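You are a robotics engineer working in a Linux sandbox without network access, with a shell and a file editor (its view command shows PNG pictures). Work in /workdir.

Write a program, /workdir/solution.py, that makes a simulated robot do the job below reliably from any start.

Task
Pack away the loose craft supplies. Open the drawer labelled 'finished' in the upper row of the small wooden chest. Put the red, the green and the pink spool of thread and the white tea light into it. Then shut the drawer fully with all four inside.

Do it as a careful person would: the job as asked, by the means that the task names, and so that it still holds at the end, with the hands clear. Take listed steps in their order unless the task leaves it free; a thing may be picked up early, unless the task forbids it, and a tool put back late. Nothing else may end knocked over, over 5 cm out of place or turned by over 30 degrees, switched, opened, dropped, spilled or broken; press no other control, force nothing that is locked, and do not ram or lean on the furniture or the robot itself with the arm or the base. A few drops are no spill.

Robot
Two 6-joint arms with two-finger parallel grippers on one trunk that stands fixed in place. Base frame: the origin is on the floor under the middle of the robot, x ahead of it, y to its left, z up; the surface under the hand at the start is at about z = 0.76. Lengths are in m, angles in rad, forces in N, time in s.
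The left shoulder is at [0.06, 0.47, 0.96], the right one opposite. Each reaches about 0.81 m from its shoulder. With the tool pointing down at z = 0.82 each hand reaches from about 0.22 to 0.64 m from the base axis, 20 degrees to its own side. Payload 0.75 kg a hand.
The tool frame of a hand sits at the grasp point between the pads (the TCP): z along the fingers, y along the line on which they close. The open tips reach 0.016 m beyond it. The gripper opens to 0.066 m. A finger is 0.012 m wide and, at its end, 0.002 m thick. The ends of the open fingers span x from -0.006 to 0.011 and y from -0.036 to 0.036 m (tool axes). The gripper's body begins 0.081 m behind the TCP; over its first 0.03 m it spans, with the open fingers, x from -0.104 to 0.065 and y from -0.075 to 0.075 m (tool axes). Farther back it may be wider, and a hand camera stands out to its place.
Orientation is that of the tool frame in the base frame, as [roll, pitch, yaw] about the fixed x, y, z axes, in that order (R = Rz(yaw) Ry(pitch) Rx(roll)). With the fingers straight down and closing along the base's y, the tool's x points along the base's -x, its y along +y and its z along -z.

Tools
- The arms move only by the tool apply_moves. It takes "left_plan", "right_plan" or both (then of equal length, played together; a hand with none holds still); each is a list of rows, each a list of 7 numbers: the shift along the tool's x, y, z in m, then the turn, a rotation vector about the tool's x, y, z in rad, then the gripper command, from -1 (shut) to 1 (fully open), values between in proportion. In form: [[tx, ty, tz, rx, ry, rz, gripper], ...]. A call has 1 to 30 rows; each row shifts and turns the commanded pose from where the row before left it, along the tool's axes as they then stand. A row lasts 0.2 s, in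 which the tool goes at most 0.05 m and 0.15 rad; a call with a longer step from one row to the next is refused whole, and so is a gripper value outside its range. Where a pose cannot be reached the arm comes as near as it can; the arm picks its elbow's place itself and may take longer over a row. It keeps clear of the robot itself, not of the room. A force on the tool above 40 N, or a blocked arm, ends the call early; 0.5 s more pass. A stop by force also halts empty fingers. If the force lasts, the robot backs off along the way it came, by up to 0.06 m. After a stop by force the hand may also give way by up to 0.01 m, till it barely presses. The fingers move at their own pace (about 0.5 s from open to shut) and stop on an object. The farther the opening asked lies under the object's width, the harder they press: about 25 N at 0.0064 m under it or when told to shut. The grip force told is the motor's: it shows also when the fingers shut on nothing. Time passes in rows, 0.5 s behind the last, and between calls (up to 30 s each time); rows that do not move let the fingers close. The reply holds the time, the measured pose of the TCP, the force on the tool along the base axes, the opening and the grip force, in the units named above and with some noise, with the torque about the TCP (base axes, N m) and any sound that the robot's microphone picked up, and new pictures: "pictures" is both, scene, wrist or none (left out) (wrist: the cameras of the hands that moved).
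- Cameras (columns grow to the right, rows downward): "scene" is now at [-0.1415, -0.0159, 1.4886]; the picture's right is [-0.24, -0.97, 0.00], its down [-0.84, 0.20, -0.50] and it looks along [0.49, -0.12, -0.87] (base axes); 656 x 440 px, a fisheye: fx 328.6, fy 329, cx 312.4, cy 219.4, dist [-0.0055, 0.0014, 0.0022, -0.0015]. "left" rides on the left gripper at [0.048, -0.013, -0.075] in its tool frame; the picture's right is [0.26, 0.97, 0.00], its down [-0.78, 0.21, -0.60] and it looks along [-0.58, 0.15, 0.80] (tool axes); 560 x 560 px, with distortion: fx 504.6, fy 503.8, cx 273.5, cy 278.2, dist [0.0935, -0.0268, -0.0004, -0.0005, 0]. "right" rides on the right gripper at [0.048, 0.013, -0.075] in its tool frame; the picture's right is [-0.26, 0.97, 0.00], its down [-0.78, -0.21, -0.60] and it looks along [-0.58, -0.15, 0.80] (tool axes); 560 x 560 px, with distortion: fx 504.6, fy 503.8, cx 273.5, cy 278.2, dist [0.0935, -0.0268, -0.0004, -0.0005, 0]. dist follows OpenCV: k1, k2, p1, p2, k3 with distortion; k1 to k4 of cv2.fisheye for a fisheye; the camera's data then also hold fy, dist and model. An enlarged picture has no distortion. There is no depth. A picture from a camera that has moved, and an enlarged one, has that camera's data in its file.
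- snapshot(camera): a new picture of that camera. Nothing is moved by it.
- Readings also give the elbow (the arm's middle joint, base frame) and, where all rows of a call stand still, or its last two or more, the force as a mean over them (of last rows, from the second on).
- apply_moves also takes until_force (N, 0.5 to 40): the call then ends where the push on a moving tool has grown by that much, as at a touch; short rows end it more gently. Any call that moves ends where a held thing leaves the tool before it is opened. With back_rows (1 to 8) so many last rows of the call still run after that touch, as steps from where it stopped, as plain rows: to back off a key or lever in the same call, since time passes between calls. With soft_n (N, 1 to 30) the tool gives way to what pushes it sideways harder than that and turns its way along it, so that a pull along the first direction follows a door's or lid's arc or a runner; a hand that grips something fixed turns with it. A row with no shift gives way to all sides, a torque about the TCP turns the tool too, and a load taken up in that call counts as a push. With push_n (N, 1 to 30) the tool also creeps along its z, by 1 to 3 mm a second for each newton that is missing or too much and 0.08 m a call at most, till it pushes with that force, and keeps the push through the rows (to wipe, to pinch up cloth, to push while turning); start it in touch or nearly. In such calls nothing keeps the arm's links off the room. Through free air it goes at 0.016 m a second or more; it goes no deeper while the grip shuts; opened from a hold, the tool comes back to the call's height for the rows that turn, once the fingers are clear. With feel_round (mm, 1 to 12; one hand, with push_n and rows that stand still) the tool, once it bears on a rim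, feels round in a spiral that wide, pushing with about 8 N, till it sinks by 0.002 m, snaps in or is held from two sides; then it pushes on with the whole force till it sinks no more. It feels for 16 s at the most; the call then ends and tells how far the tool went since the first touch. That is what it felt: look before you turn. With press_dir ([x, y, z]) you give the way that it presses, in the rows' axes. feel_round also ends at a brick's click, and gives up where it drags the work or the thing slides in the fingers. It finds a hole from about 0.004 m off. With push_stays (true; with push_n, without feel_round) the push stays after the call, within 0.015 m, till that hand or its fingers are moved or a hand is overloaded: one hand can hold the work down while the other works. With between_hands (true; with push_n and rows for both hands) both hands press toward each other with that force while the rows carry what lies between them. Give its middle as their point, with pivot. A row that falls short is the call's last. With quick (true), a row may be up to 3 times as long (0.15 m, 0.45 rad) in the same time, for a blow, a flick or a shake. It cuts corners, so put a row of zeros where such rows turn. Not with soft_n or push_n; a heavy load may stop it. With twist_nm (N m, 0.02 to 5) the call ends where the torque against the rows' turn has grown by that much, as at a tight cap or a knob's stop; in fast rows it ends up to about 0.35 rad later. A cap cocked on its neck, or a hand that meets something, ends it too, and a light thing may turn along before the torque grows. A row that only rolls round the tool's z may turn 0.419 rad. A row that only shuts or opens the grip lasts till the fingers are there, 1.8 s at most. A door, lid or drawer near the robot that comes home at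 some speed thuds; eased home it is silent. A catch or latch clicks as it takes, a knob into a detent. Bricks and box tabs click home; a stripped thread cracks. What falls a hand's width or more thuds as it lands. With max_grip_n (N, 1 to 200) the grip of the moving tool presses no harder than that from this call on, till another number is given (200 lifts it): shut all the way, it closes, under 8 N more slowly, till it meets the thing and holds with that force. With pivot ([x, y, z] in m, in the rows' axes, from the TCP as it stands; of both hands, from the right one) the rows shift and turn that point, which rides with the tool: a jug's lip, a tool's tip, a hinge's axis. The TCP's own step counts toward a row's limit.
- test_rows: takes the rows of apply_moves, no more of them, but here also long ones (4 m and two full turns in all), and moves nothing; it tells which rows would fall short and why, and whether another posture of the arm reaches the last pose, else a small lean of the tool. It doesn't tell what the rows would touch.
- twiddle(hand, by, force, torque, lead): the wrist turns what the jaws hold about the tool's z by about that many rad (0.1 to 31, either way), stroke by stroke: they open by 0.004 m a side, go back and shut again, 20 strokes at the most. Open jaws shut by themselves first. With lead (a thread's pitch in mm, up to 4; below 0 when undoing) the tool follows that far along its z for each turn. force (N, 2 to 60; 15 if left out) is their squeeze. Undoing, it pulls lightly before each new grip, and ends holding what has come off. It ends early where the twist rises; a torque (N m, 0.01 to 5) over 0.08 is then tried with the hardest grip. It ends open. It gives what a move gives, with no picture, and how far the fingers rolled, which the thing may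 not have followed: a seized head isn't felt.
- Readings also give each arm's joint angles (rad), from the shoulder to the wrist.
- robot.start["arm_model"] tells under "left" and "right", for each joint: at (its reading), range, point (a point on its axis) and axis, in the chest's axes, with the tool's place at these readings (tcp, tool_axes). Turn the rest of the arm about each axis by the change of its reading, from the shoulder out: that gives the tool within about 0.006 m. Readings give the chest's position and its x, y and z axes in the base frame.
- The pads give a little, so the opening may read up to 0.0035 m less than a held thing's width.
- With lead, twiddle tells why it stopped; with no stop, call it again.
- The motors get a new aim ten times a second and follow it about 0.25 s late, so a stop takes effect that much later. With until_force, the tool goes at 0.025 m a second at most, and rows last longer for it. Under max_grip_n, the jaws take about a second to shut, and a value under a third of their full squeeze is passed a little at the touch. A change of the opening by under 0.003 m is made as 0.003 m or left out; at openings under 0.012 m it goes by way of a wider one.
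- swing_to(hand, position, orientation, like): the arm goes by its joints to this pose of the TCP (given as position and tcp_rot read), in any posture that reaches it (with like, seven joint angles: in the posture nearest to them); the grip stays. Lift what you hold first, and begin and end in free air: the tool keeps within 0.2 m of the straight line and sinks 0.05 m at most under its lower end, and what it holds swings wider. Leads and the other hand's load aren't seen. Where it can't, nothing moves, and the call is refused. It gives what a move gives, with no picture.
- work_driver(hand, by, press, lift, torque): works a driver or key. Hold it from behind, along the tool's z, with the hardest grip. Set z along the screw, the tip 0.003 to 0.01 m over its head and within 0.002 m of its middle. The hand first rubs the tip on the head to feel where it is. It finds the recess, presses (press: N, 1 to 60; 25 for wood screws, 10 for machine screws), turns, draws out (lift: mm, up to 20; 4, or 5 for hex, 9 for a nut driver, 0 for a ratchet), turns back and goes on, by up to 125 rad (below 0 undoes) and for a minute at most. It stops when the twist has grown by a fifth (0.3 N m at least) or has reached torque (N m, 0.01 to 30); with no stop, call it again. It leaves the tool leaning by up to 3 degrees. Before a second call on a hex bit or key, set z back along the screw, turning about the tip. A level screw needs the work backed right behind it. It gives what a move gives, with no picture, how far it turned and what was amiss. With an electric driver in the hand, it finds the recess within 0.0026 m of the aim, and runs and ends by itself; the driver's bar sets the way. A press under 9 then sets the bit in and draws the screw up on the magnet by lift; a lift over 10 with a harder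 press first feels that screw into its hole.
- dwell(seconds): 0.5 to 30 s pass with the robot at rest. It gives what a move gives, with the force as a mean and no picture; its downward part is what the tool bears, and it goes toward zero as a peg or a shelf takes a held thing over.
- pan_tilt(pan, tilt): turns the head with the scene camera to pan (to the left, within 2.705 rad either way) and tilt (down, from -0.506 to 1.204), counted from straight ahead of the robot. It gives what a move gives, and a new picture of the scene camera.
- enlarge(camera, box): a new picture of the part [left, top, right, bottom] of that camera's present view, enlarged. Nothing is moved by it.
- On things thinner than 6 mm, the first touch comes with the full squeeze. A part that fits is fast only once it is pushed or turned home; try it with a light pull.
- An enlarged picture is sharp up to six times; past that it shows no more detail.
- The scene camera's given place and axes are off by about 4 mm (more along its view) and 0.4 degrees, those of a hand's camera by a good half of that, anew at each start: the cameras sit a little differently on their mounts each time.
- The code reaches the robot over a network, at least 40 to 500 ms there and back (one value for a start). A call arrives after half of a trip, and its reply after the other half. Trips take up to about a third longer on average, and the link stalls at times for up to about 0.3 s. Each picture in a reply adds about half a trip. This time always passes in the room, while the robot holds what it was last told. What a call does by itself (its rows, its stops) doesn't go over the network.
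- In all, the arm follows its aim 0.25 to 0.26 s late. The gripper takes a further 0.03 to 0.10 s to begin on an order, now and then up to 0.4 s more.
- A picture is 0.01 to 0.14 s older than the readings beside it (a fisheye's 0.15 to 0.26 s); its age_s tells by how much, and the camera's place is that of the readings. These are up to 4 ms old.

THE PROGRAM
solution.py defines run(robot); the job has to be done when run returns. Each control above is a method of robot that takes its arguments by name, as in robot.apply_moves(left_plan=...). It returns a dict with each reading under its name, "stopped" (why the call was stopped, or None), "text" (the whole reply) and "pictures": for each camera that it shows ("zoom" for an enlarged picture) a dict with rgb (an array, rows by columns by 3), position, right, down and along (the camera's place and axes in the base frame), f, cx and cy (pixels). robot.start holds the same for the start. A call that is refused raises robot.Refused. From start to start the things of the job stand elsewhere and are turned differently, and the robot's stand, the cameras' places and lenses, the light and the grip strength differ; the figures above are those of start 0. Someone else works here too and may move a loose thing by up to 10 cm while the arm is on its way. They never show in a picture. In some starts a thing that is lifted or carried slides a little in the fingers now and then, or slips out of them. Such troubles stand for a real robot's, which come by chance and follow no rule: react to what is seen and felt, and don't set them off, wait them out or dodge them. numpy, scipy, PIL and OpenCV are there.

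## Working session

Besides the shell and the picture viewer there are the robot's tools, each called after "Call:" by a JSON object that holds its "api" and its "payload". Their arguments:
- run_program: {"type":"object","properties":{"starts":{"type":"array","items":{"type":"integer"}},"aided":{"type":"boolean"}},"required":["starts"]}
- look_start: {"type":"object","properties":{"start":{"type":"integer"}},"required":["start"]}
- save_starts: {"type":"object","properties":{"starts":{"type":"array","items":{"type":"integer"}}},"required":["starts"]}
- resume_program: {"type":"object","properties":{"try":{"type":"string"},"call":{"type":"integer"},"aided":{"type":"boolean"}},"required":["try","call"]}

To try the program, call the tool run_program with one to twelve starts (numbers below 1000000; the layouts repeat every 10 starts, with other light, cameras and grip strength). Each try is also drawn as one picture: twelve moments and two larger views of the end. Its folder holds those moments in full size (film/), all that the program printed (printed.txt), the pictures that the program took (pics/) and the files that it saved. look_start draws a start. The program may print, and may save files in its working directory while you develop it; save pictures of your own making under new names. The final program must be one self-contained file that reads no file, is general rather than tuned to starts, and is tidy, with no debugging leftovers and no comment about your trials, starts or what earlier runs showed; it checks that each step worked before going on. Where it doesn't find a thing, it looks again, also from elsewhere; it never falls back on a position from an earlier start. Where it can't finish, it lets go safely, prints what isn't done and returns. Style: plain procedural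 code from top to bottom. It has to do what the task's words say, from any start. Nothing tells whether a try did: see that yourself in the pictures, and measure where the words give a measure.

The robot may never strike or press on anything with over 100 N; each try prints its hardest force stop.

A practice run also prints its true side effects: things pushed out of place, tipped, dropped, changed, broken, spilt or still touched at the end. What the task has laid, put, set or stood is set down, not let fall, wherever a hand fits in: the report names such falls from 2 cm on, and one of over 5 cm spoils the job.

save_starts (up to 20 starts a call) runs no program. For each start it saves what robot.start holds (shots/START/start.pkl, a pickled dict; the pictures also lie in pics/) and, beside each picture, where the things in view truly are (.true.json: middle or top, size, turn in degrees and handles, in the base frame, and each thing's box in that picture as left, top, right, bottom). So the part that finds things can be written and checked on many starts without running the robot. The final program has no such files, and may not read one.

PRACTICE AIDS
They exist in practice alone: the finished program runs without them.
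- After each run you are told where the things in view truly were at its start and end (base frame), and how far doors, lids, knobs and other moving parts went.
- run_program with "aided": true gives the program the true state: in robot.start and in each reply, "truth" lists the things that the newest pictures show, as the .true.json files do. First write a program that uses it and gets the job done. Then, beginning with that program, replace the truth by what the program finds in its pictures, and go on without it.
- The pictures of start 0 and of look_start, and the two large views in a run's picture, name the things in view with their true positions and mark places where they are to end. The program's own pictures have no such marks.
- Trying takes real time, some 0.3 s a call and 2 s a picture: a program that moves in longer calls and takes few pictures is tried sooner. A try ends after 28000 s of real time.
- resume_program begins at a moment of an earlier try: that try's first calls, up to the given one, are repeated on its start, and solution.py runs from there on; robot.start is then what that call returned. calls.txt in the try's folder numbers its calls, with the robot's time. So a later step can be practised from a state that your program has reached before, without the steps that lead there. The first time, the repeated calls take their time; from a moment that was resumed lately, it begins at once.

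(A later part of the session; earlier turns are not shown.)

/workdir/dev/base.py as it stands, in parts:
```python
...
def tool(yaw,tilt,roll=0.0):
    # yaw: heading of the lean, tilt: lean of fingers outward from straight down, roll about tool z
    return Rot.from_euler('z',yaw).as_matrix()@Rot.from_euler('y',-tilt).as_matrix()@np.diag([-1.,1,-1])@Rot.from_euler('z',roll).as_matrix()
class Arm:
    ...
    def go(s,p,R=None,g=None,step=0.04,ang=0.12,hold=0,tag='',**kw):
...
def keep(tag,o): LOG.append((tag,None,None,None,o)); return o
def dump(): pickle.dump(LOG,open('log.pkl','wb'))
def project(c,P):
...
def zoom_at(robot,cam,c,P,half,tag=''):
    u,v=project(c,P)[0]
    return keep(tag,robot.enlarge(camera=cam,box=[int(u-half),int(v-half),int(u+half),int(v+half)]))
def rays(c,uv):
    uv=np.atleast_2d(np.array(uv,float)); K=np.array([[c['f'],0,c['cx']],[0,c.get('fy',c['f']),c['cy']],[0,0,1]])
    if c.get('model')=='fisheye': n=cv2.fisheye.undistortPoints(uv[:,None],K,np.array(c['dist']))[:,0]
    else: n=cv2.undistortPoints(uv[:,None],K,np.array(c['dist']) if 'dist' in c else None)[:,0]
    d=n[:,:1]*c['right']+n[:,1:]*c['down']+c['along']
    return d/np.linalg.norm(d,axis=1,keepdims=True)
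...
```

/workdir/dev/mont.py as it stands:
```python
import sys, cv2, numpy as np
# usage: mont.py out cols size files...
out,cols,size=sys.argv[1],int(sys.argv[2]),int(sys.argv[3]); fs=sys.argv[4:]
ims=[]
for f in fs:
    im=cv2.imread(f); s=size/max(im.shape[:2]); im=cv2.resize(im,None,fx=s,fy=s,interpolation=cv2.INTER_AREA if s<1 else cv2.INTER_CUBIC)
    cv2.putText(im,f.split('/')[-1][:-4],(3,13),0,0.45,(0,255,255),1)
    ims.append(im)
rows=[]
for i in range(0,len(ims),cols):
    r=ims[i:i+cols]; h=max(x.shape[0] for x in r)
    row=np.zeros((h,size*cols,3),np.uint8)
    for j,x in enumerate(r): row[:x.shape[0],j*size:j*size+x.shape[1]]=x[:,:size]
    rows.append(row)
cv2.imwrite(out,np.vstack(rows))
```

```bash
cd /workdir; head -12 runs/003_start0/printed.txt | cut -c1-220; ls runs/003_start0/pics/*.png | xargs -n1 basename | tr '\n' ' '; P=runs/003_start0/pics; python3 dev/mont.py view/a.png 3 440 $P/00[2-6]_left.png $P/01[0-4]_left.png $P/013_scene.png $P/014_scene.png;  python3 dev/mont.py view/b.png 2 656 $P/*zoom.png
```

```text
view         t=4.0 cmd=[0.441 0.006 0.944] err_mm=[0.6 1.1 0.5] rot=[0.3 0.7 0.2] F=[-9.3, 17.8, -0.1] op=0.0659 gf=0.0 stop=None
(np.float64(38.854069850870154), np.int64(213), np.int64(164), np.float32(27.362795)) 0.18995949568263232 [ 0.5366 -0.0072  0.8972] [ 0.5331 -0.0072  0.8984]
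appr         t=5.7 cmd=[ 0.4828 -0.0078  0.8982] err_mm=[-2.   1.1  2.8] rot=[-0.   0.2  0.4] F=[-12.6, 19.2, 0.9] op=0.043 gf=0.1 stop=None
(np.float64(41.49411302627681), np.int64(251), np.int64(276), np.float32(35.753494)) 0.14171143214292914 [ 0.5398 -0.0033  0.8983] [ 0.5334 -0.0041  0.8992]
appr         t=6.9 cmd=[ 0.5095 -0.0046  0.8978] err_mm=[-1.8 -1.6  2.5] rot=[-0.3  0.3  0.1] F=[-15.3, 23.7, -0.3] op=0.043 gf=0.0 stop=None
(np.float64(41.421522126314684), np.int64(274), np.int64(265), np.float32(44.196903)) 0.11563749391957615 [ 0.5376 -0.0012  0.8979] [ 0.5334 -0.0019  0.8987]
appr         t=8.2 cmd=[ 0.5343 -0.0011  0.8974] err_mm=[-5.6 -3.8  0.3] rot=[-0.3  0.5 -0.3] F=[-19.4, 25.4, -0.6] op=0.043 gf=0.0 stop=None
grip         t=9.8 cmd=[ 0.5343 -0.0011  0.8974] err_mm=[-4.1 -2.8  0.4] rot=[ 0.   0.6 -0. ] F=[-2.5, -1.2, 4.3] op=0.016 gf=25.2 stop=None
pull         t=11.1 cmd=[ 0.5053 -0.0011  0.8974] err_mm=[ 0.8 -3.3 -0.5] rot=[-0.1 -0.1 -0.4] F=[13.3, -23.4, 5.5] op=0.016 gf=24.7 stop=None
[{'name': 'finished drawer', 'centre': [0.589, 0.006, 0.891], 'handles': [[0.508, 0.005, 0.894]], 'moves': 'slides', 'axis': [-1.0, -0.01, 0.0], 'now': 0.0235, 'shut_open': [0.0, 0.12]}]
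pull         t=12.4 cmd=[ 0.4763 -0.0011  0.8974] err_mm=[ 1.6 -4.1 -0.5] rot=[-0.  -0.2 -0.5] F=[10.6, -20.0, 5.4] op=0.016 gf=24.7 stop=None
[{'name': 'finished drawer', 'centre': [0.562, 0.005, 0.891], 'handles': [[0.48, 0.005, 0.894]], 'moves': 'slides', 'axis': [-1.0, -0.01, 0.0], 'now': 0.0512, 'shut_open': [0.0, 0.12]}]
000_left.png 000_right.png 000_scene.png 001_scene.png 002_left.png 003_left.png 004_left.png 006_left.png 007_left.png 007_scene.png 008_left.png 008_scene.png 009_left.png 009_scene.png 010_left.png 010_scene.png 011_left.png 011_scene.png 012_left.png 012_scene.png 013_left.png 013_scene.png 014_left.png 014_scene.png 015_left.png 015_scene.png 016_left.png 016_scene.png 017_zoom.png 018_scene.png 019_left.png 019_scene.png 020_zoom.png 021_left.png 021_scene.png 022_zoom.png 023_left.png 023_scene.png 024_zoom.png 025_left.png 025_scene.png 026_zoom.png 
```

View /workdir/view/a.png

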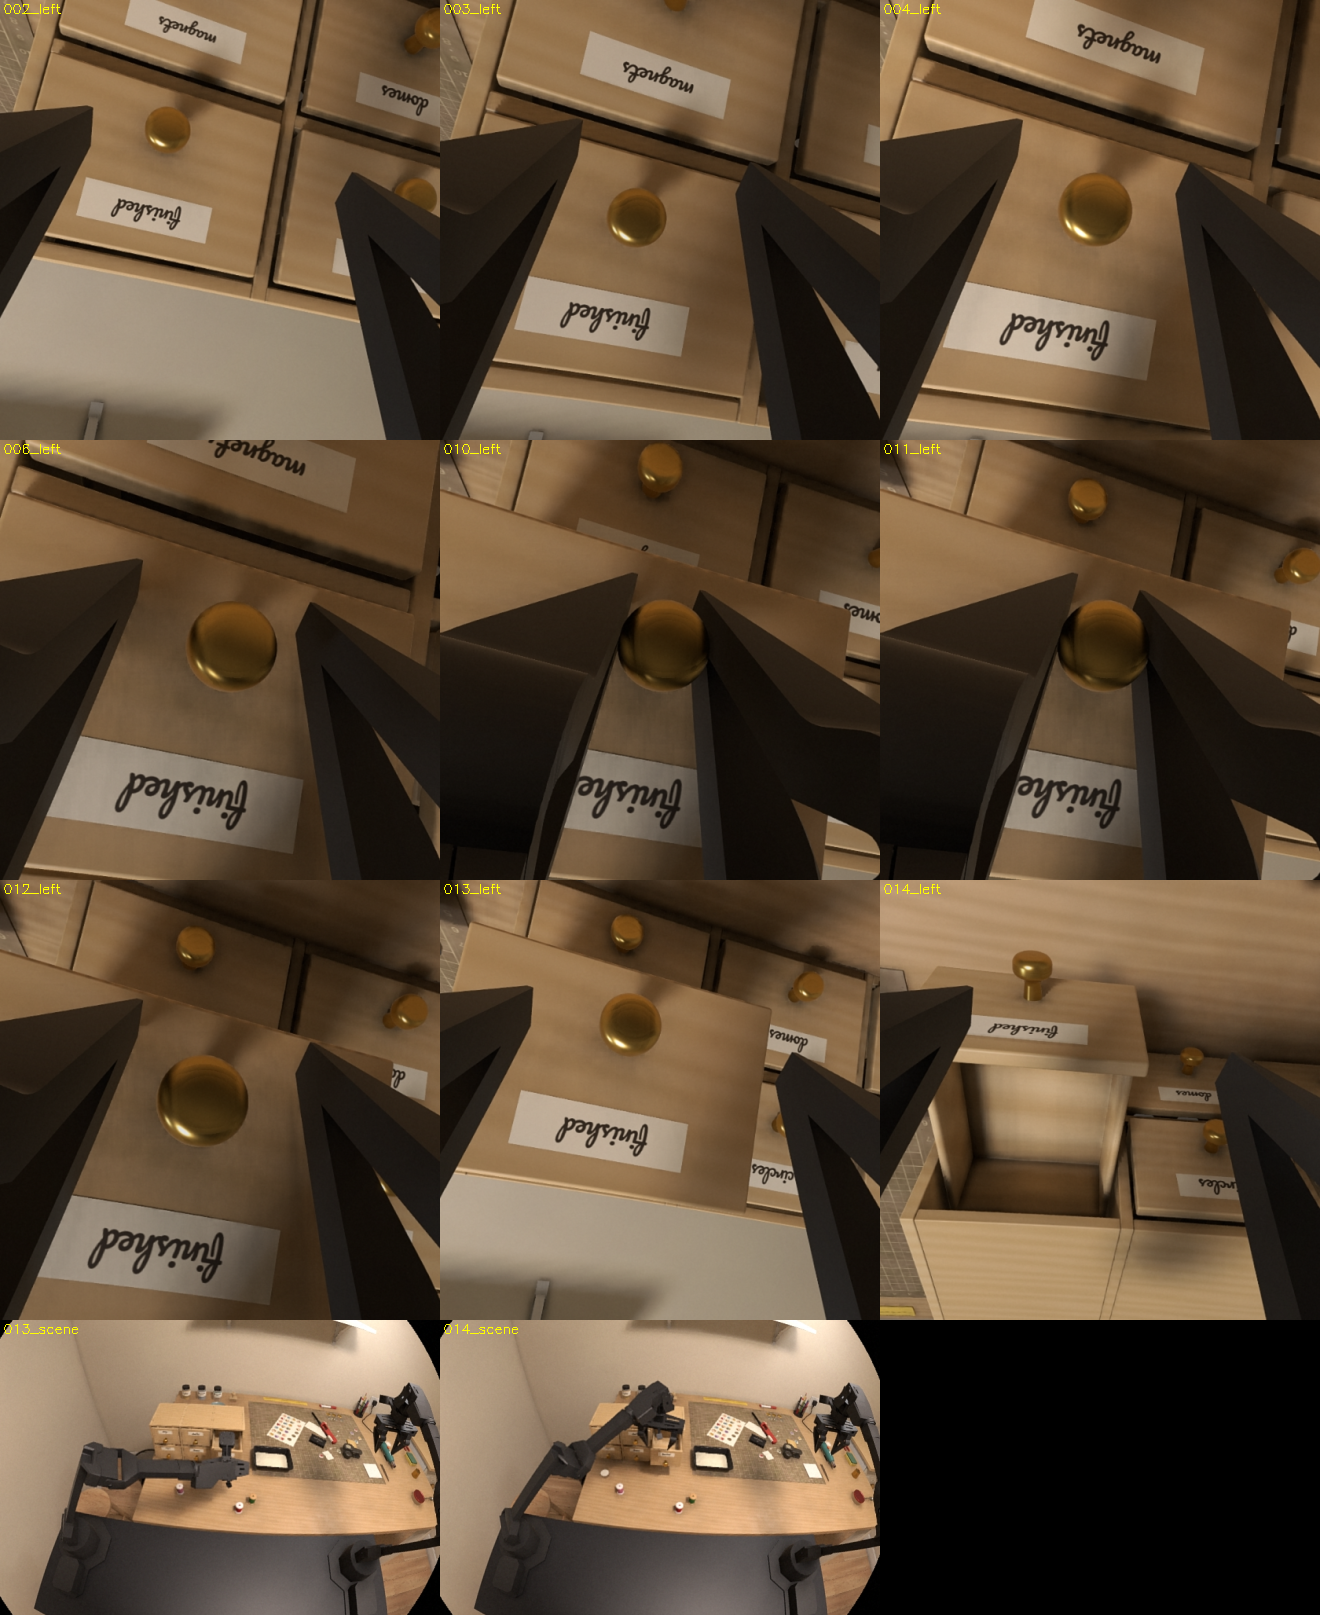

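View /workdir/view/b.png

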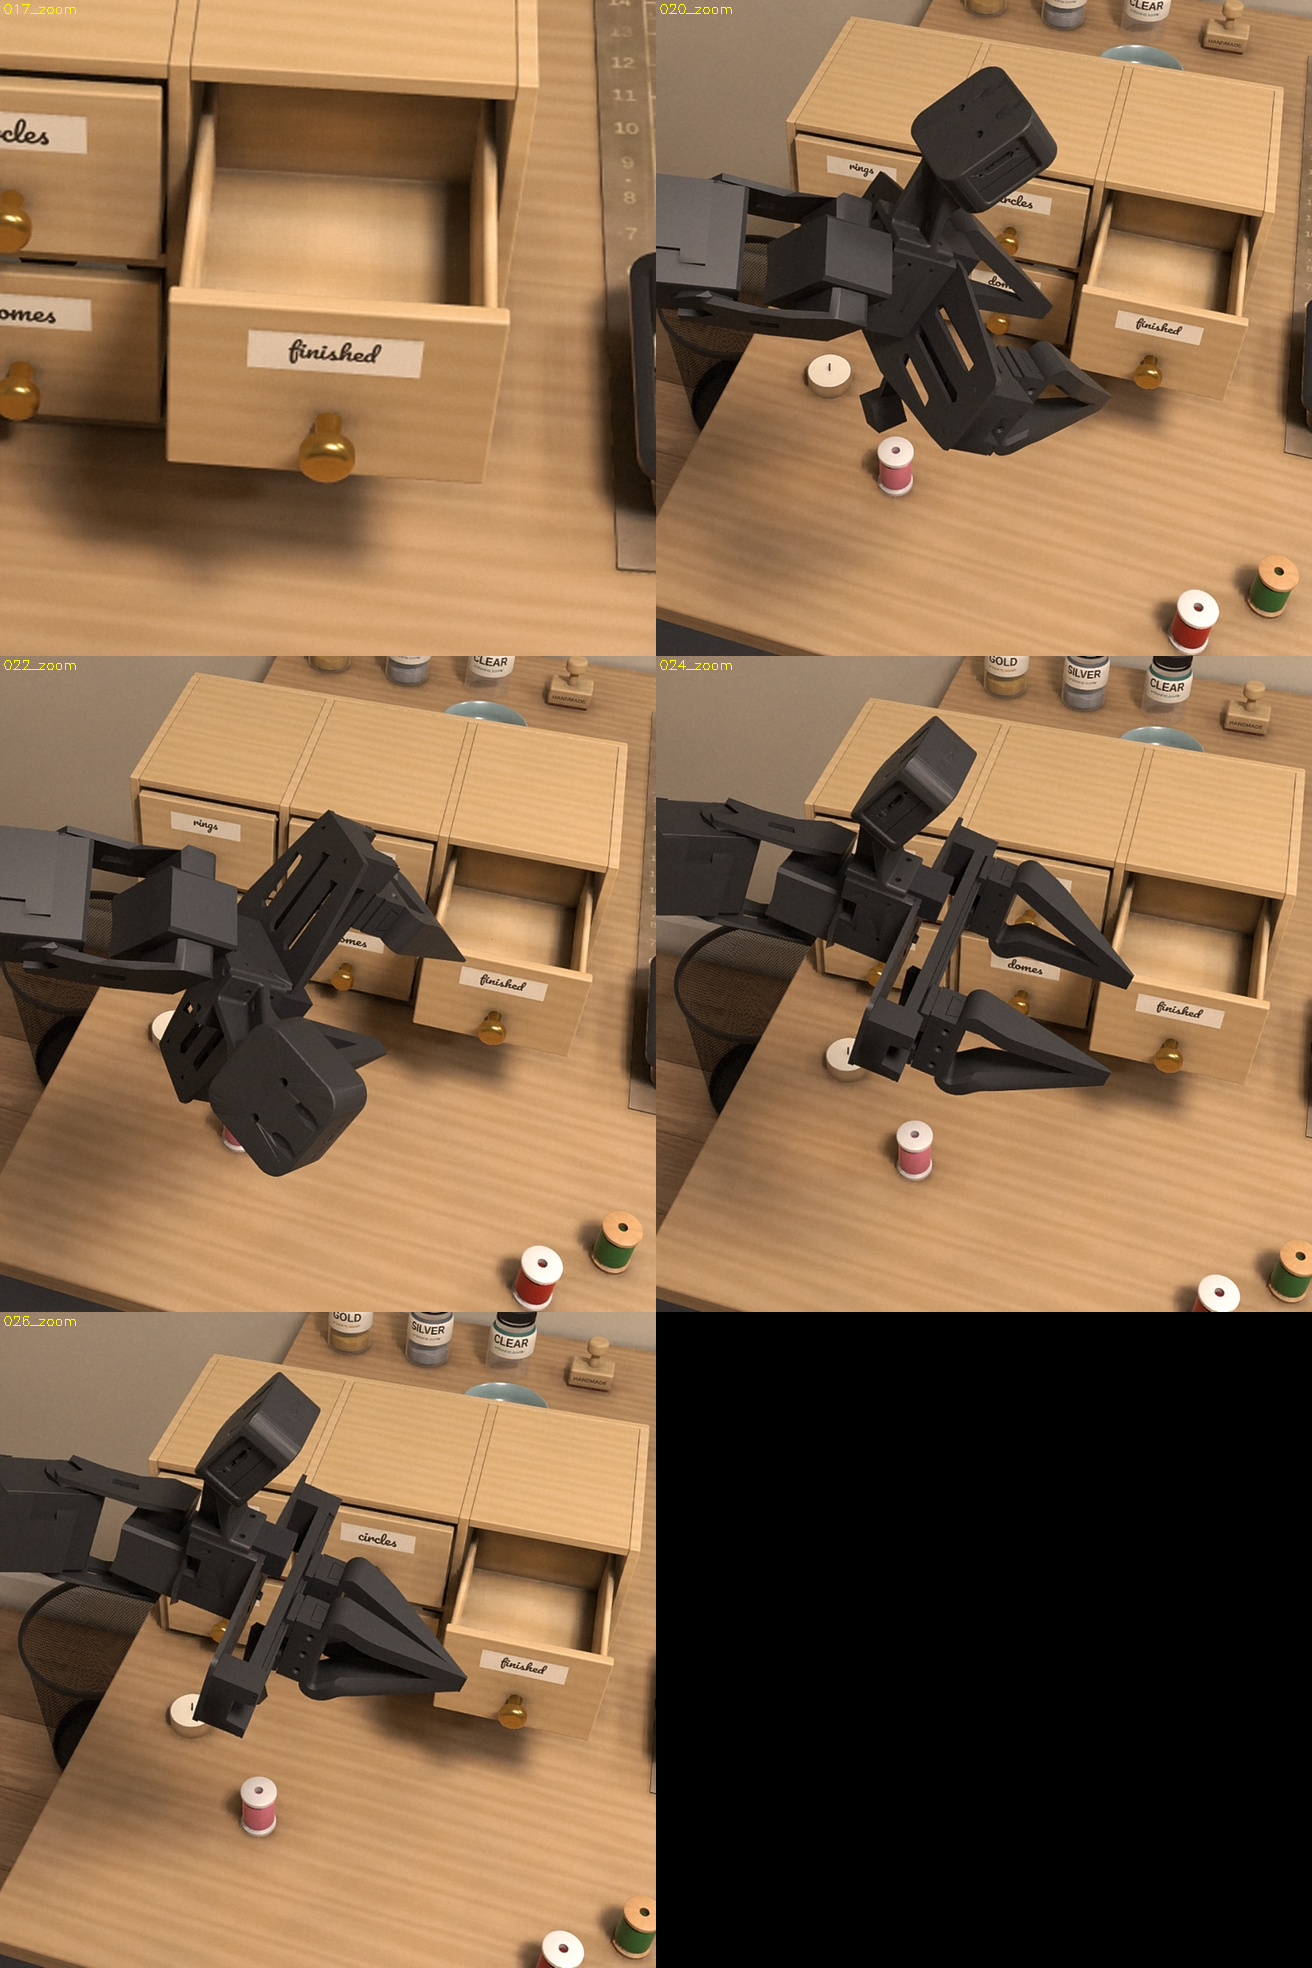

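```bash
cd /workdir; python3 - <<'EOF'
import cv2
P='runs/003_start0/pics/'
def grid(f,out,s=2):
    im=cv2.imread(P+f); im=cv2.resize(im,None,fx=s,fy=s,interpolation=cv2.INTER_CUBIC)
    cv2.imwrite(out,im)
grid('017_zoom.png','view/a.png'); 
im=cv2.imread('view/a.png')[100:1000,250:1150]; cv2.imwrite('view/a.png',im)
import numpy as np
a=cv2.imread(P+'014_left.png');b=cv2.imread(P+'015_left.png')
cv2.imwrite('view/b.png',cv2.resize(np.hstack([a,b]),None,fx=1.5,fy=1.5,interpolation=cv2.INTER_CUBIC))
EOF
```

```text
(no output)
```

View /workdir/view/a.png

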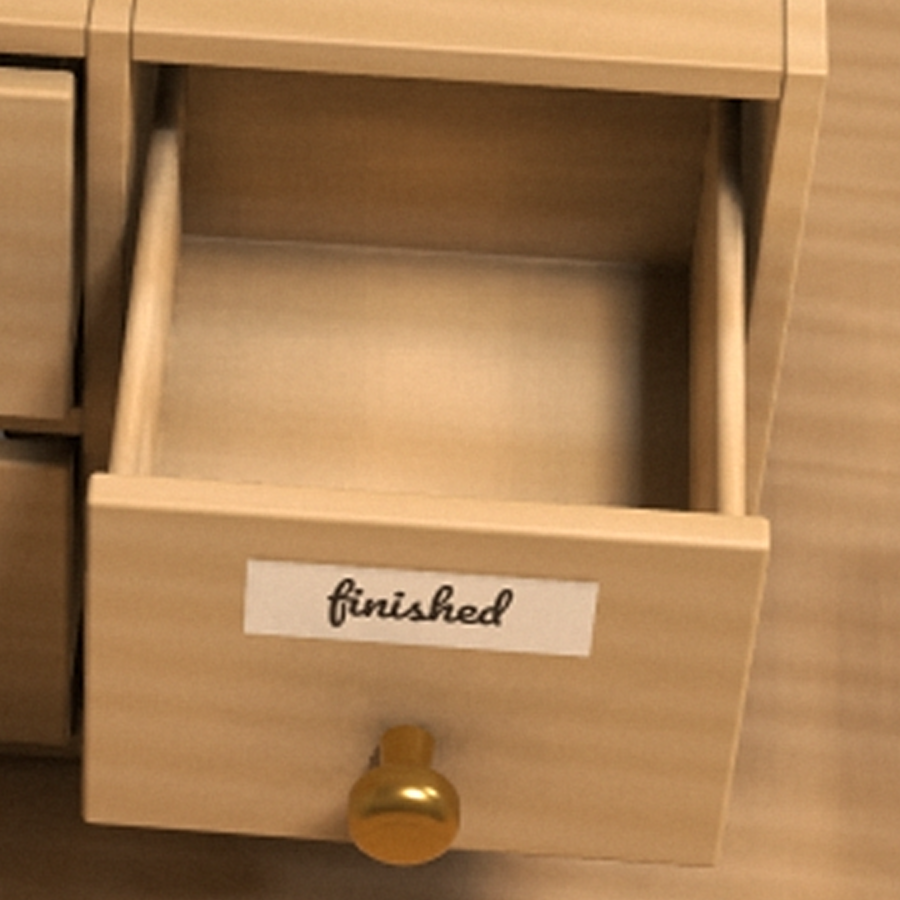

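View /workdir/view/b.png

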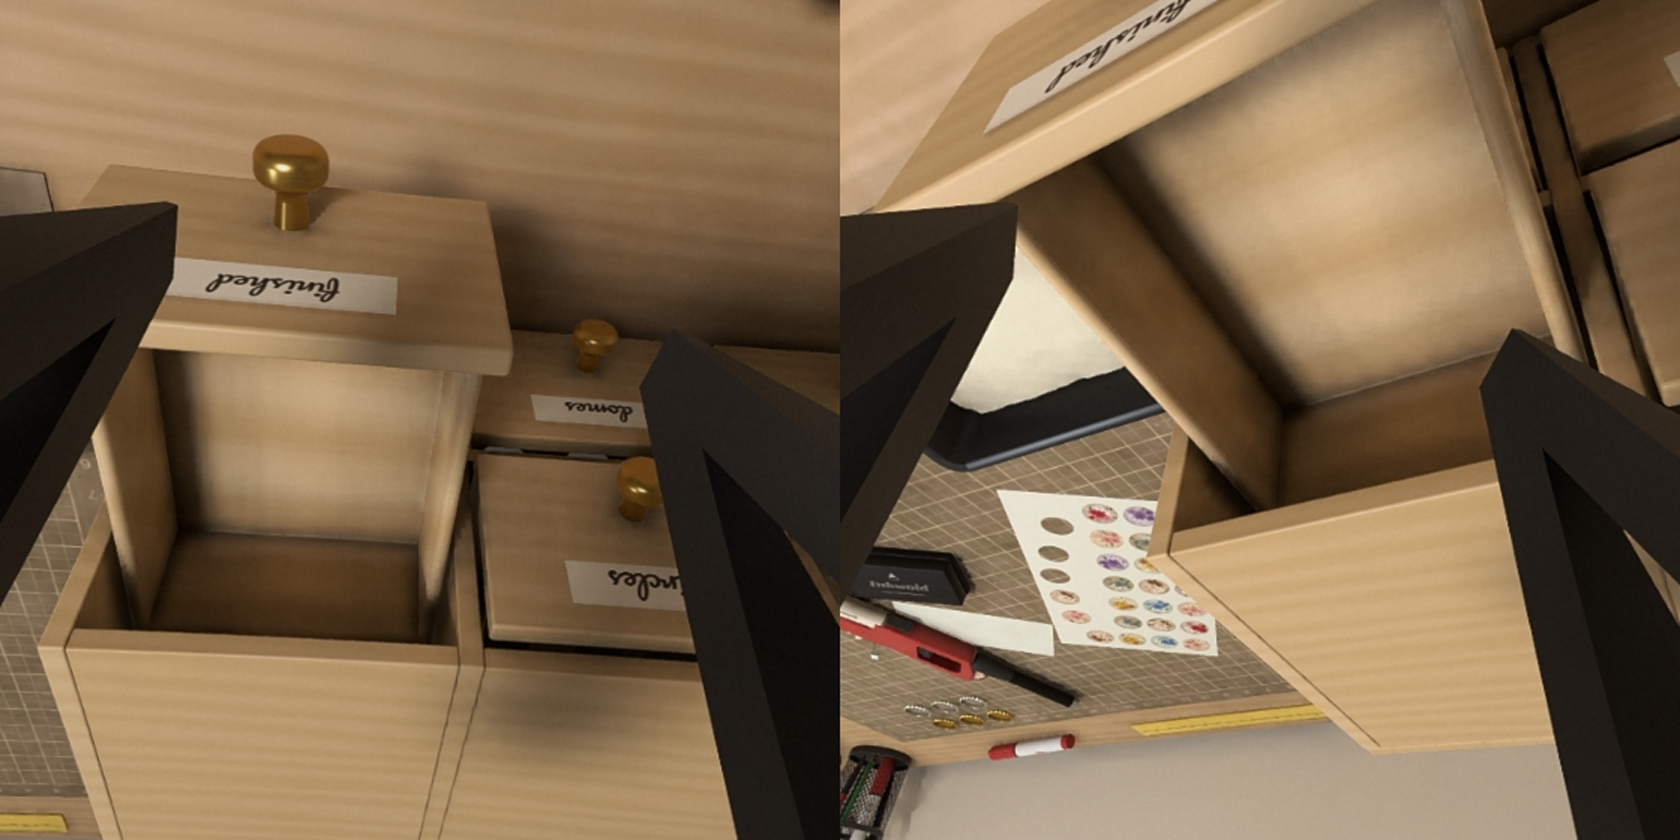

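```bash
cd /workdir; cat > /tmp/a.py <<'EOF'
exec(open('dev/base.py').read())
from scipy.optimize import least_squares
L=pickle.load(open('runs/003_start0/log.pkl','rb'))
cz=[o for t,h,p,R,o in L if t=='drawer'][0]['pictures']['zoom']
ov=[o for t,h,p,R,o in L if t=='over']
cams=[cz,ov[0]['pictures']['left'],ov[1]['pictures']['left']]
conv=[lambda u,v:((u+250)/2-.25,(v+100)/2-.25),lambda u,v:(u/1.5-.17,v/1.5-.17),lambda u,v:((u-840)/1.5-.17,v/1.5-.17)]
names=dict(xf=0.444,t=0.008,w=0.058,zb=0.866,zt=0.95,wi=0.05,wo=0.055,zs=0.93,xb=0.58,yo=0.0,lw=0.03,l0=0.92,l1=0.94,ly=0,xk=0.424,dz=0.0)
def obs(q):
    globals().update(q); z=dz
    return [(0,(827,73),(0.554,-.068,.96)),(0,(779,99),(.554,-.06,.952)),(0,(133,61),(.554,.06,.952)),(0,(783,70),(.554,-.06,.96)),(0,(133,30),(.554,.06,.96)),(0,(89,27),(.554,.068,.96)),(0,(82,435),(.554,.068,.856)),
    (0,(91,473),(xf+t,yo+w,zt)),(0,(766,517),(xf+t,yo-w,zt)),(0,(88,505),(xf,yo+w,zt)),(0,(770,550),(xf,yo-w,zt)),(0,(83,821),(xf,yo+w,zb)),(0,(718,865),(xf,yo-w,zb)),(0,(404,815),(xk,yo,.894+z)),
    (0,(182,236),(xb,wi,.871)),(0,(692,265),(xb,-wi,.871)),(0,(248,559),(xf,ly+lw,l1)),(0,(598,583),(xf,ly-lw,l1)),(0,(591,657),(xf,ly-lw,l0)),(0,(244,632),(xf,ly+lw,l0)),
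    (1,(40,646),(.554,-.068,.96)),(1,(72,629),(.554,-.06,.952)),(1,(458,646),(.554,.06,.952)),(1,(66,647),(.554,-.06,.96)),(1,(459,665),(.554,.06,.96)),(1,(484,666),(.554,.068,.96)),
    (1,(111,164),(xf,yo-w,zb)),(1,(487,203),(xf,yo+w,zb)),(1,(514,353),(xf,yo+w,zt)),(1,(510,374),(xf+t,yo+w,zt)),(1,(291,163),(xk,yo,.894+z)),(1,(181,531),(xb,-wi,.871)),(1,(417,545),(xb,wi,.871)),(1,(397,278),(xf,ly+lw,l0)),(1,(397,314),(xf,ly+lw,l1)),(1,(595,335),(.531,.128,.798)),(1,(640,480),(.530,.128,.894)),
    (2,(1148,557),(.554,-.068,.96)),(2,(1172,529),(.554,-.06,.952)),(2,(1169,553),(.554,-.06,.96)),(2,(1371,752),(.724,-.068,.96)),(2,(1284,409),(xb,-wi,.871)),(2,(997,33),(xf,yo-w,zb)),(2,(984,133),(xf,ly-lw,l1)),(2,(1006,96),(xf,ly-lw,l0)),
    ],[(0,(110,473),wo,zs),(0,(150,150),wo,zs),(0,(137,473),wi,zs),(0,(746,515),-wo,zs),(0,(745,250),-wo,zs),(0,(719,512),-wi,zs),(0,(720,250),-wi,zs),(2,(1258,511),-wi,zs),(2,(1100,325),-wi,zs),(2,(1017,247),-wo,zs),(1,(474,375),wo,zs),(1,(456,375),wi,zs),(1,(104,440),-wi,zs),(1,(94,440),-wo,zs)]
def moved(c,x):
    R=Rot.from_rotvec(x[:3]).as_matrix(); d=dict(c); d['position']=c['position']+x[3:6]
    for k in('right','down','along'): d[k]=R@c[k]
    return d
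def res(x):
    q=dict(zip(names,x[18:])); cs=[moved(c,x[6*i:6*i+6]) for i,c in enumerate(cams)]
    P,Ln=obs(q); r=[]
    for i,uv,p in P: r+=list(project(cs[i],np.array(p)+[0,.006,0])[0]-conv[i](*uv))
    for i,uv,y,z in Ln:
        d=rays(cs[i],conv[i](*uv))[0]; n=np.cross(d,[1,0,0]); n/=np.linalg.norm(n); r.append(n@(np.array([0,y+.006,z])-cs[i]['position'])*2500)
    r+=list(x[3:6]/0.004)
    return np.array(r)
s=least_squares(res,np.r_[np.zeros(18),list(names.values())],loss='soft_l1',x_scale=0.01)
print(np.round(s.fun,1)); print({k:round(v,4) for k,v in zip(names,s.x[18:])})
for i in range(3): print(np.degrees(s.x[6*i:6*i+3]),s.x[6*i+3:6*i+6]*1000)
for i in (1,2):
    o=ov[i-1]; p=np.array(o['left_position']); c=cams[i]; print('tcp err',1000*(Rot.from_rotvec(s.x[6*i:6*i+3]).apply(p-c['position'])+c['position']+s.x[6*i+3:6*i+6]-p), o['left_joint angles'])
EOF
python3 /tmp/a.py
```

```text
[ 0.7 -1.   0.1  1.7 -0.8  1.2  0.7 -0.8 -0.5 -0.3 -0.1 -0.1  1.6  0.2 -0.2  0.2  0.8  0.3 -0.6 -0.6 -1.  -0.7  0.4  0.4 -1.2  0.4 -0.5 -0.2 -0.1 -0.7 -0.3  0.6 -0.4  0.7  1.1  0.4  0.1 -1.2 -0.
 -0.3 -0.8  0.7  2.8 -2.5 -0.5 -1.8  0.5  0.6 -0.4  0.3 -0.3  0.6 -1.   0.7  0.3 -0.6 -0.2 -2.9 -1.3  0.2  0.4 -0.1 -0.8 -0.7  0.7 -0.7  0.1  0.3 -0.6  0.1 -1.6  2.5  0.9  0.3 -1.5  0.1  0.8 -0.2
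 -0.4 -0.4 -0.8  0.3  1.5  0.9 -1.9  0.4 -0.2  1.   3.5 -4.6  1.3  0.8  0.1 -0.5 -0.9  0.7 -0.1 -5.3 -0.2  2.3 -4.4 -6.3 -1.2  2.   0.1  2.6  1.5]
{'xf': np.float64(0.4391), 't': np.float64(0.0075), 'w': np.float64(0.0577), 'zb': np.float64(0.8685), 'zt': np.float64(0.9501), 'wi': np.float64(0.0522), 'wo': np.float64(0.0565), 'zs': np.float64(0.9234), 'xb': np.float64(0.5995), 'yo': np.float64(0.0005), 'lw': np.float64(0.0302), 'l0': np.float64(0.9215), 'l1': np.float64(0.939), 'ly': np.float64(0.0003), 'xk': np.float64(0.4216), 'dz': np.float64(0.0021)}
[-0.1617  0.3571 -0.578 ] [ 0.4771 10.5547  6.0974]
[1.0608 2.9936 1.6527] [-0.5874  7.2341 -1.1111]
[-0.8684  2.679   2.0259] [-1.6702  7.5578  0.1753]
tcp err [-4.4376 10.1299 -3.8851] [0.944, 0.88, 0.0, 0.272, -0.073, 1.915, 0.719]
tcp err [-3.2023  8.5565 -1.802 ] [0.843, 0.791, 0.0, 0.534, -0.014, 1.55, 0.047]
```

```bash
cd /workdir
cat >> dev/base.py <<'EOF'
def fk(m,q,dq=None):
    R=np.array(m['tool_axes']).T.copy(); p=np.array(m['tcp'])
    for j in range(6,-1,-1):
        a=np.array(m['axis'][j])
        if not a.any(): continue
        Q=Rot.from_rotvec(a/np.linalg.norm(a)*(q[j]-m['at'][j])).as_matrix(); c=np.array(m['point'][j])
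        p=c+Q@(p-c); R=Q@R
    return p+[0,0,0.96],R
def ik(m,p,R,q0):
    from scipy.optimize import least_squares
    def f(q):
        a,b=fk(m,np.insert(q,2,0)); return np.r_[a-p,0.2*Rot.from_matrix(b@R.T).as_rotvec()]
    return np.insert(least_squares(f,np.delete(q0,2)).x,2,0)
EOF
cat > /tmp/a.py <<'EOF'
exec(open('dev/base.py').read())
for r in ('002','003'):
    L=pickle.load(open(f'runs/{r}_start0/log.pkl','rb'))
    m=L[0][4]['arm_model']['left']; qp=np.array(m['at'])
    for t,h,p,R,o in L:
        for th in o.get('truth',[]):
            if 'chest' in th['name'] and r=='003': print('      ',th)
        if h!='left': continue
        q=np.array(o['left_joint angles']); qc=ik(m,p,R,q)
        print(f'{t:6s}',np.round(np.delete(q,2),2),'lag',np.round(np.delete(q-qc,2)*1000).astype(int),'moved',np.round(np.delete(qc-qp,2),2),'fkerr',np.round((fk(m,q)[0]-o['left_position'])*1000,1)); qp=qc
EOF
python3 /tmp/a.py
```

```text
still  [1.04 0.24 0.78 0.   2.12 1.04] lag [-1  1  0  0 -3  0] moved [ 0.  0. -0. -0.  0.  0.] fkerr [ 0.5  0.1 -0.3]
still  [1.04 0.24 0.78 0.   2.12 1.04] lag [-1  1  0  0 -4  0] moved [ 0. -0.  0.  0. -0.  0.] fkerr [ 0.6 -0.  -0.2]
still  [1.04 0.24 0.79 0.   2.12 1.04] lag [-1  1  2  0 -4  0] moved [ 0. -0.  0. -0. -0. -0.] fkerr [ 0.5  0.  -0.6]
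park   [ 0.19 -0.35  1.74  0.01  1.76 -0.  ] lag [-12  10   1  10  -1  -7] moved [-0.83 -0.6   0.95 -0.   -0.36 -1.03] fkerr [-0.   0.4 -0.1]
view   [ 0.89  0.16  1.75 -0.25  0.67  0.44] lag [ -4 -17  15  15   5  -8] moved [ 0.69  0.53  0.   -0.27 -1.1   0.45] fkerr [-0.1 -0.1  0.1]
still  [ 0.89  0.16  1.75 -0.25  0.67  0.44] lag [ -4 -17  15  15   3  -8] moved [ 0.  0. -0.  0. -0. -0.] fkerr [-0.1 -0.2  0.1]
still  [ 0.89  0.16  1.75 -0.25  0.67  0.44] lag [ -4 -17  15  15   3  -8] moved [0. 0. 0. 0. 0. 0.] fkerr [-0.2 -0.  -0. ]
view   [ 1.    0.48  1.44 -0.64  0.75  1.07] lag [ -5 -14  19   2 -13  -3] moved [ 0.11  0.32 -0.31 -0.38  0.09  0.62] fkerr [-0.3 -0.4 -0.2]
view   [ 1.04  0.72  1.07 -0.68  1.07  1.29] lag [ -4 -10  16   1  -8   3] moved [ 0.04  0.23 -0.37 -0.04  0.31  0.21] fkerr [ 0.4  0.3 -0.2]
park   [ 0.62 -0.18  1.98  0.    1.34  0.22] lag [  4  16  -7   3 -11   5] moved [-0.43 -0.92  0.93  0.68  0.27 -1.07] fkerr [0.1 0.1 0. ]
       {'name': 'findings chest', 'centre': [0.639, 0.134, 0.86], 'size': [0.392, 0.17, 0.2], 'yaw': -90.0, 'tilt': 0, 'foot_top_z': [0.76, 0.96]}
view   [ 1.09  0.66  1.16 -0.81  1.06  1.41] lag [ -4   1 -10  18  11 -17] moved [ 0.06  0.42  0.38 -0.82 -1.07  0.39] fkerr [-0.1  0.2  0.1]
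       {'name': 'findings chest', 'centre': [0.639, 0.134, 0.86], 'size': [0.392, 0.17, 0.2], 'yaw': -90.0, 'tilt': 0, 'foot_top_z': [0.76, 0.96]}
appr   [ 1.04  0.84  0.99 -0.81  1.02  1.39] lag [ 3 -8  3  5 10  0] moved [-0.06  0.18 -0.18  0.01 -0.04 -0.04] fkerr [-0.3 -0.2  0. ]
       {'name': 'findings chest', 'centre': [0.639, 0.134, 0.86], 'size': [0.392, 0.17, 0.2], 'yaw': -90.0, 'tilt': 0, 'foot_top_z': [0.76, 0.96]}
appr   [ 1.    0.89  0.88 -0.78  1.02  1.31] lag [ 2 -3 -4  8  4 -2] moved [-0.04  0.05 -0.1   0.03  0.   -0.08] fkerr [ 0.1  0.1 -0.1]
       {'name': 'findings chest', 'centre': [0.639, 0.134, 0.86], 'size': [0.392, 0.17, 0.2], 'yaw': -90.0, 'tilt': 0, 'foot_top_z': [0.76, 0.96]}
appr   [ 0.97  0.95  0.78 -0.74  1.03  1.23] lag [ 9 -4  3 13  3 -3] moved [-0.04  0.06 -0.11  0.03  0.01 -0.08] fkerr [-0.3 -0.4 -0.3]
       {'name': 'findings chest', 'centre': [0.64, 0.134, 0.86], 'size': [0.392, 0.17, 0.2], 'yaw': -90.0, 'tilt': 0, 'foot_top_z': [0.76, 0.96]}
grip   [ 0.96  0.96  0.76 -0.74  1.04  1.23] lag [  7   5 -13  15  17  -8] moved [ 0. -0.  0. -0. -0.  0.] fkerr [-0.4  0.1 -1.1]
       {'name': 'findings chest', 'centre': [0.64, 0.134, 0.86], 'size': [0.392, 0.17, 0.2], 'yaw': -90.0, 'tilt': 0, 'foot_top_z': [0.76, 0.96]}
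pull   [ 1.    0.88  0.92 -0.8   1.    1.32] lag [  1  11 -20   4   2 -10] moved [ 0.04 -0.08  0.16 -0.04 -0.03  0.1 ] fkerr [-0.1 -0.1  0.6]
       {'name': 'findings chest', 'centre': [0.64, 0.134, 0.86], 'size': [0.392, 0.17, 0.2], 'yaw': -90.0, 'tilt': 0, 'foot_top_z': [0.76, 0.96]}
pull   [ 1.04  0.82  1.04 -0.83  0.99  1.41] lag [  0  14 -22   1   0 -13] moved [ 0.04 -0.07  0.13 -0.04 -0.01  0.09] fkerr [ 0.5  0.7 -0.2]
       {'name': 'findings chest', 'centre': [0.64, 0.134, 0.86], 'size': [0.392, 0.17, 0.2], 'yaw': -90.0, 'tilt': 0, 'foot_top_z': [0.76, 0.96]}
pull   [ 1.09  0.76  1.15 -0.86  0.99  1.49] lag [  1  12 -18   2  -2 -11] moved [ 0.05 -0.05  0.1  -0.03  0.    0.08] fkerr [-0.1  0.  -0.2]
       {'name': 'findings chest', 'centre': [0.64, 0.134, 0.86], 'size': [0.392, 0.17, 0.2], 'yaw': -90.0, 'tilt': 0, 'foot_top_z': [0.76, 0.96]}
pull   [ 1.14  0.72  1.23 -0.88  0.99  1.56] lag [ -1  11 -17   0  -9  -8] moved [ 0.05 -0.05  0.09 -0.02  0.01  0.07] fkerr [ 0.5 -0.2  0.6]
       {'name': 'findings chest', 'centre': [0.64, 0.134, 0.86], 'size': [0.392, 0.17, 0.2], 'yaw': -90.0, 'tilt': 0, 'foot_top_z': [0.76, 0.96]}
open   [ 1.14  0.72  1.25 -0.88  1.    1.57] lag [-1 11 -1  0 -7 -1] moved [ 0. -0.  0.  0.  0.  0.] fkerr [ 0.3  0.5 -0.6]
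       {'name': 'findings chest', 'centre': [0.64, 0.134, 0.86], 'size': [0.392, 0.17, 0.2], 'yaw': -90.0, 'tilt': 0, 'foot_top_z': [0.76, 0.96]}
back   [ 1.21  0.63  1.3  -0.86  1.09  1.57] lag [-4 31 -4  0 -4  1] moved [ 0.07 -0.11  0.05  0.03  0.09  0.  ] fkerr [-0.4  0.2 -0.8]
       {'name': 'findings chest', 'centre': [0.64, 0.134, 0.86], 'size': [0.392, 0.17, 0.2], 'yaw': -90.0, 'tilt': 0, 'foot_top_z': [0.76, 0.96]}
over   [ 0.94  0.88  0.27 -0.07  1.92  0.72] lag [  3 -36  76  -1 -37   8] moved [-0.27  0.32 -1.1   0.79  0.86 -0.86] fkerr [-0.3 -0.4  0.3]
       {'name': 'findings chest', 'centre': [0.64, 0.134, 0.86], 'size': [0.392, 0.17, 0.2], 'yaw': -90.0, 'tilt': 0, 'foot_top_z': [0.76, 0.96]}
over   [ 0.84  0.79  0.53 -0.01  1.55  0.05] lag [  1  21  27  -2 -16   8] moved [-0.1  -0.15  0.31  0.06 -0.39 -0.67] fkerr [ 0.9  0.2 -0.3]
park   [ 0.2  -0.36  1.75  0.01  1.75 -0.  ] lag [-11   1  13  14 -19  -7] moved [-0.64 -1.13  1.23  0.01  0.2  -0.03] fkerr [-0.   0.   0.6]
shape  [ 1.24 -0.2   1.98 -0.53  0.43  0.62] lag [ 10  -7  20 -54  -4  59] moved [ 1.02  0.17  0.22 -0.47 -1.33  0.55] fkerr [ 0.4  0.3 -0.2]
shape  [ 1.24 -0.2   1.97 -0.5   0.43 -0.98] lag [  8  -5  13 -26  -3  24] moved [ 0.   -0.    0.   -0.   -0.   -1.57] fkerr [ 0.1 -0.3  0.1]
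shape  [ 0.88 -0.15  2.09  1.62  0.66 -1.87] lag [  0 -12   1   4  -2 -21] moved [-0.35  0.05  0.13  2.09  0.23 -0.84] fkerr [ 0.5  0.2 -0.2]
shut   [ 0.88 -0.15  2.09  1.63  0.66 -1.87] lag [  0 -10   3  13   0 -24] moved [ 0. -0. -0. -0. -0.  0.] fkerr [ 0.4 -0.  -0.6]
```

```bash
cd /workdir
cat > dev/e3.py <<'EOF'
def run(robot):
    try: main(robot)
    finally: dump()
def drawer(o): return [t for t in o.get('truth',[]) if t['name']=='finished drawer']
def main(robot):
    keep('start',robot.start)
    L=Arm(robot,'left'); Rr=Arm(robot,'right')
    L.go([0.3,0.45,1.15],tool(0,0),tag='park')
    o=keep('pan',robot.pan_tilt(pan=0.05,tilt=0.85)); c=o['pictures']['scene']
    K=np.array(drawer(o)[0]['handles'][0])
    things=[t for t in o['truth'] if t['name'] in('thread spool','tea light')]
    zoom_at(robot,'scene',c,[0.42,0.06,0.78],170,'all')
    zoom_at(robot,'scene',c,K+[0,0.128,-0.03],80,'chest')
    for t in things: zoom_at(robot,'scene',c,t['centre'],50,'thing')
    for p,R in (([0.33,0.2,1.05],tool(-0.3,0.2)),([0.36,0.14,0.95],tool(-0.7,0.4)),([0.42,0.07,0.97],tool(-0.7,0.4)),([0.40,0.05,0.93],tool(-0.4,0.8)),([0.36,0.22,0.9],tool(-0.2,0.5)),([0.36,0.0,0.9],tool(-0.2,0.5))):
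        L.go(np.array(p)+[0,K[1],0],R,tag='view',pictures='wrist',hold=1)
    L.go([0.33,0.2,0.98],tool(-0.6,0.35),tag='mid')
    for A,sy in ((L,0.47),(Rr,-0.47)):
        for t in things:
            P=np.array(t['centre'])
            if (P[1]>-0.02)!=(A is L): continue
            yaw=np.arctan2(P[1]-sy,P[0]-0.06); R=tool(yaw,0.35)
            if P[0]>0.44 and P[1]>-0.1: R=tool(yaw*0.5,0.65)
            G=np.array([P[0],P[1],t['foot_top_z'][1]])
            A.go(G-R[:,2]*0.12,R,tag='above',pictures='wrist',hold=1)
            A.go(G-R[:,2]*0.045,R,tag='near',pictures='wrist',hold=1)
            A.go(G-R[:,2]*0.14,R,tag='up')
        if A is L:
            L.go([0.3,0.45,1.15],tool(0,0),tag='park')
        else:
            for p,R in (([0.33,-0.15,1.0],tool(0.5,0.3)),([0.36,-0.08,0.95],tool(0.7,0.5))):
                A.go(np.array(p)+[0,K[1],0],R,tag='view',pictures='wrist',hold=1)
            A.go([0.3,-0.45,1.15],tool(0,0),tag='park')
    for g in (1,0.3,-0.2,-1):
        L.g=Rr.g=g
        keep('fingers',robot.apply_moves(left_plan=[[0,0,0,0,0,0,g]]*3,right_plan=[[0,0,0,0,0,0,g]]*3,pictures='wrist'))
    if abs(K[1]-0.106)<0.01:
        o=keep('pan',robot.pan_tilt(pan=0.1,tilt=0.75)); c=o['pictures']['scene']
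        P=np.array([0.25,0.0,1.1]); d=P+[0,0.05,0]-c['position']; d/=np.linalg.norm(d)
        z=np.cross(d,[0,0,1]); z/=np.linalg.norm(z); 
        for R in (np.c_[np.cross(d,z),d,z],np.c_[d,np.cross(z,d),z]):
            o=L.go(P,R,g=-0.15,tag='shape',pictures='both',hold=1)
            zoom_at(robot,'scene',c,L.p-R[:,2]*0.06,85,'shapez')
EOF
cat dev/base.py dev/e3.py > solution.py
```

```text
(no output)
```

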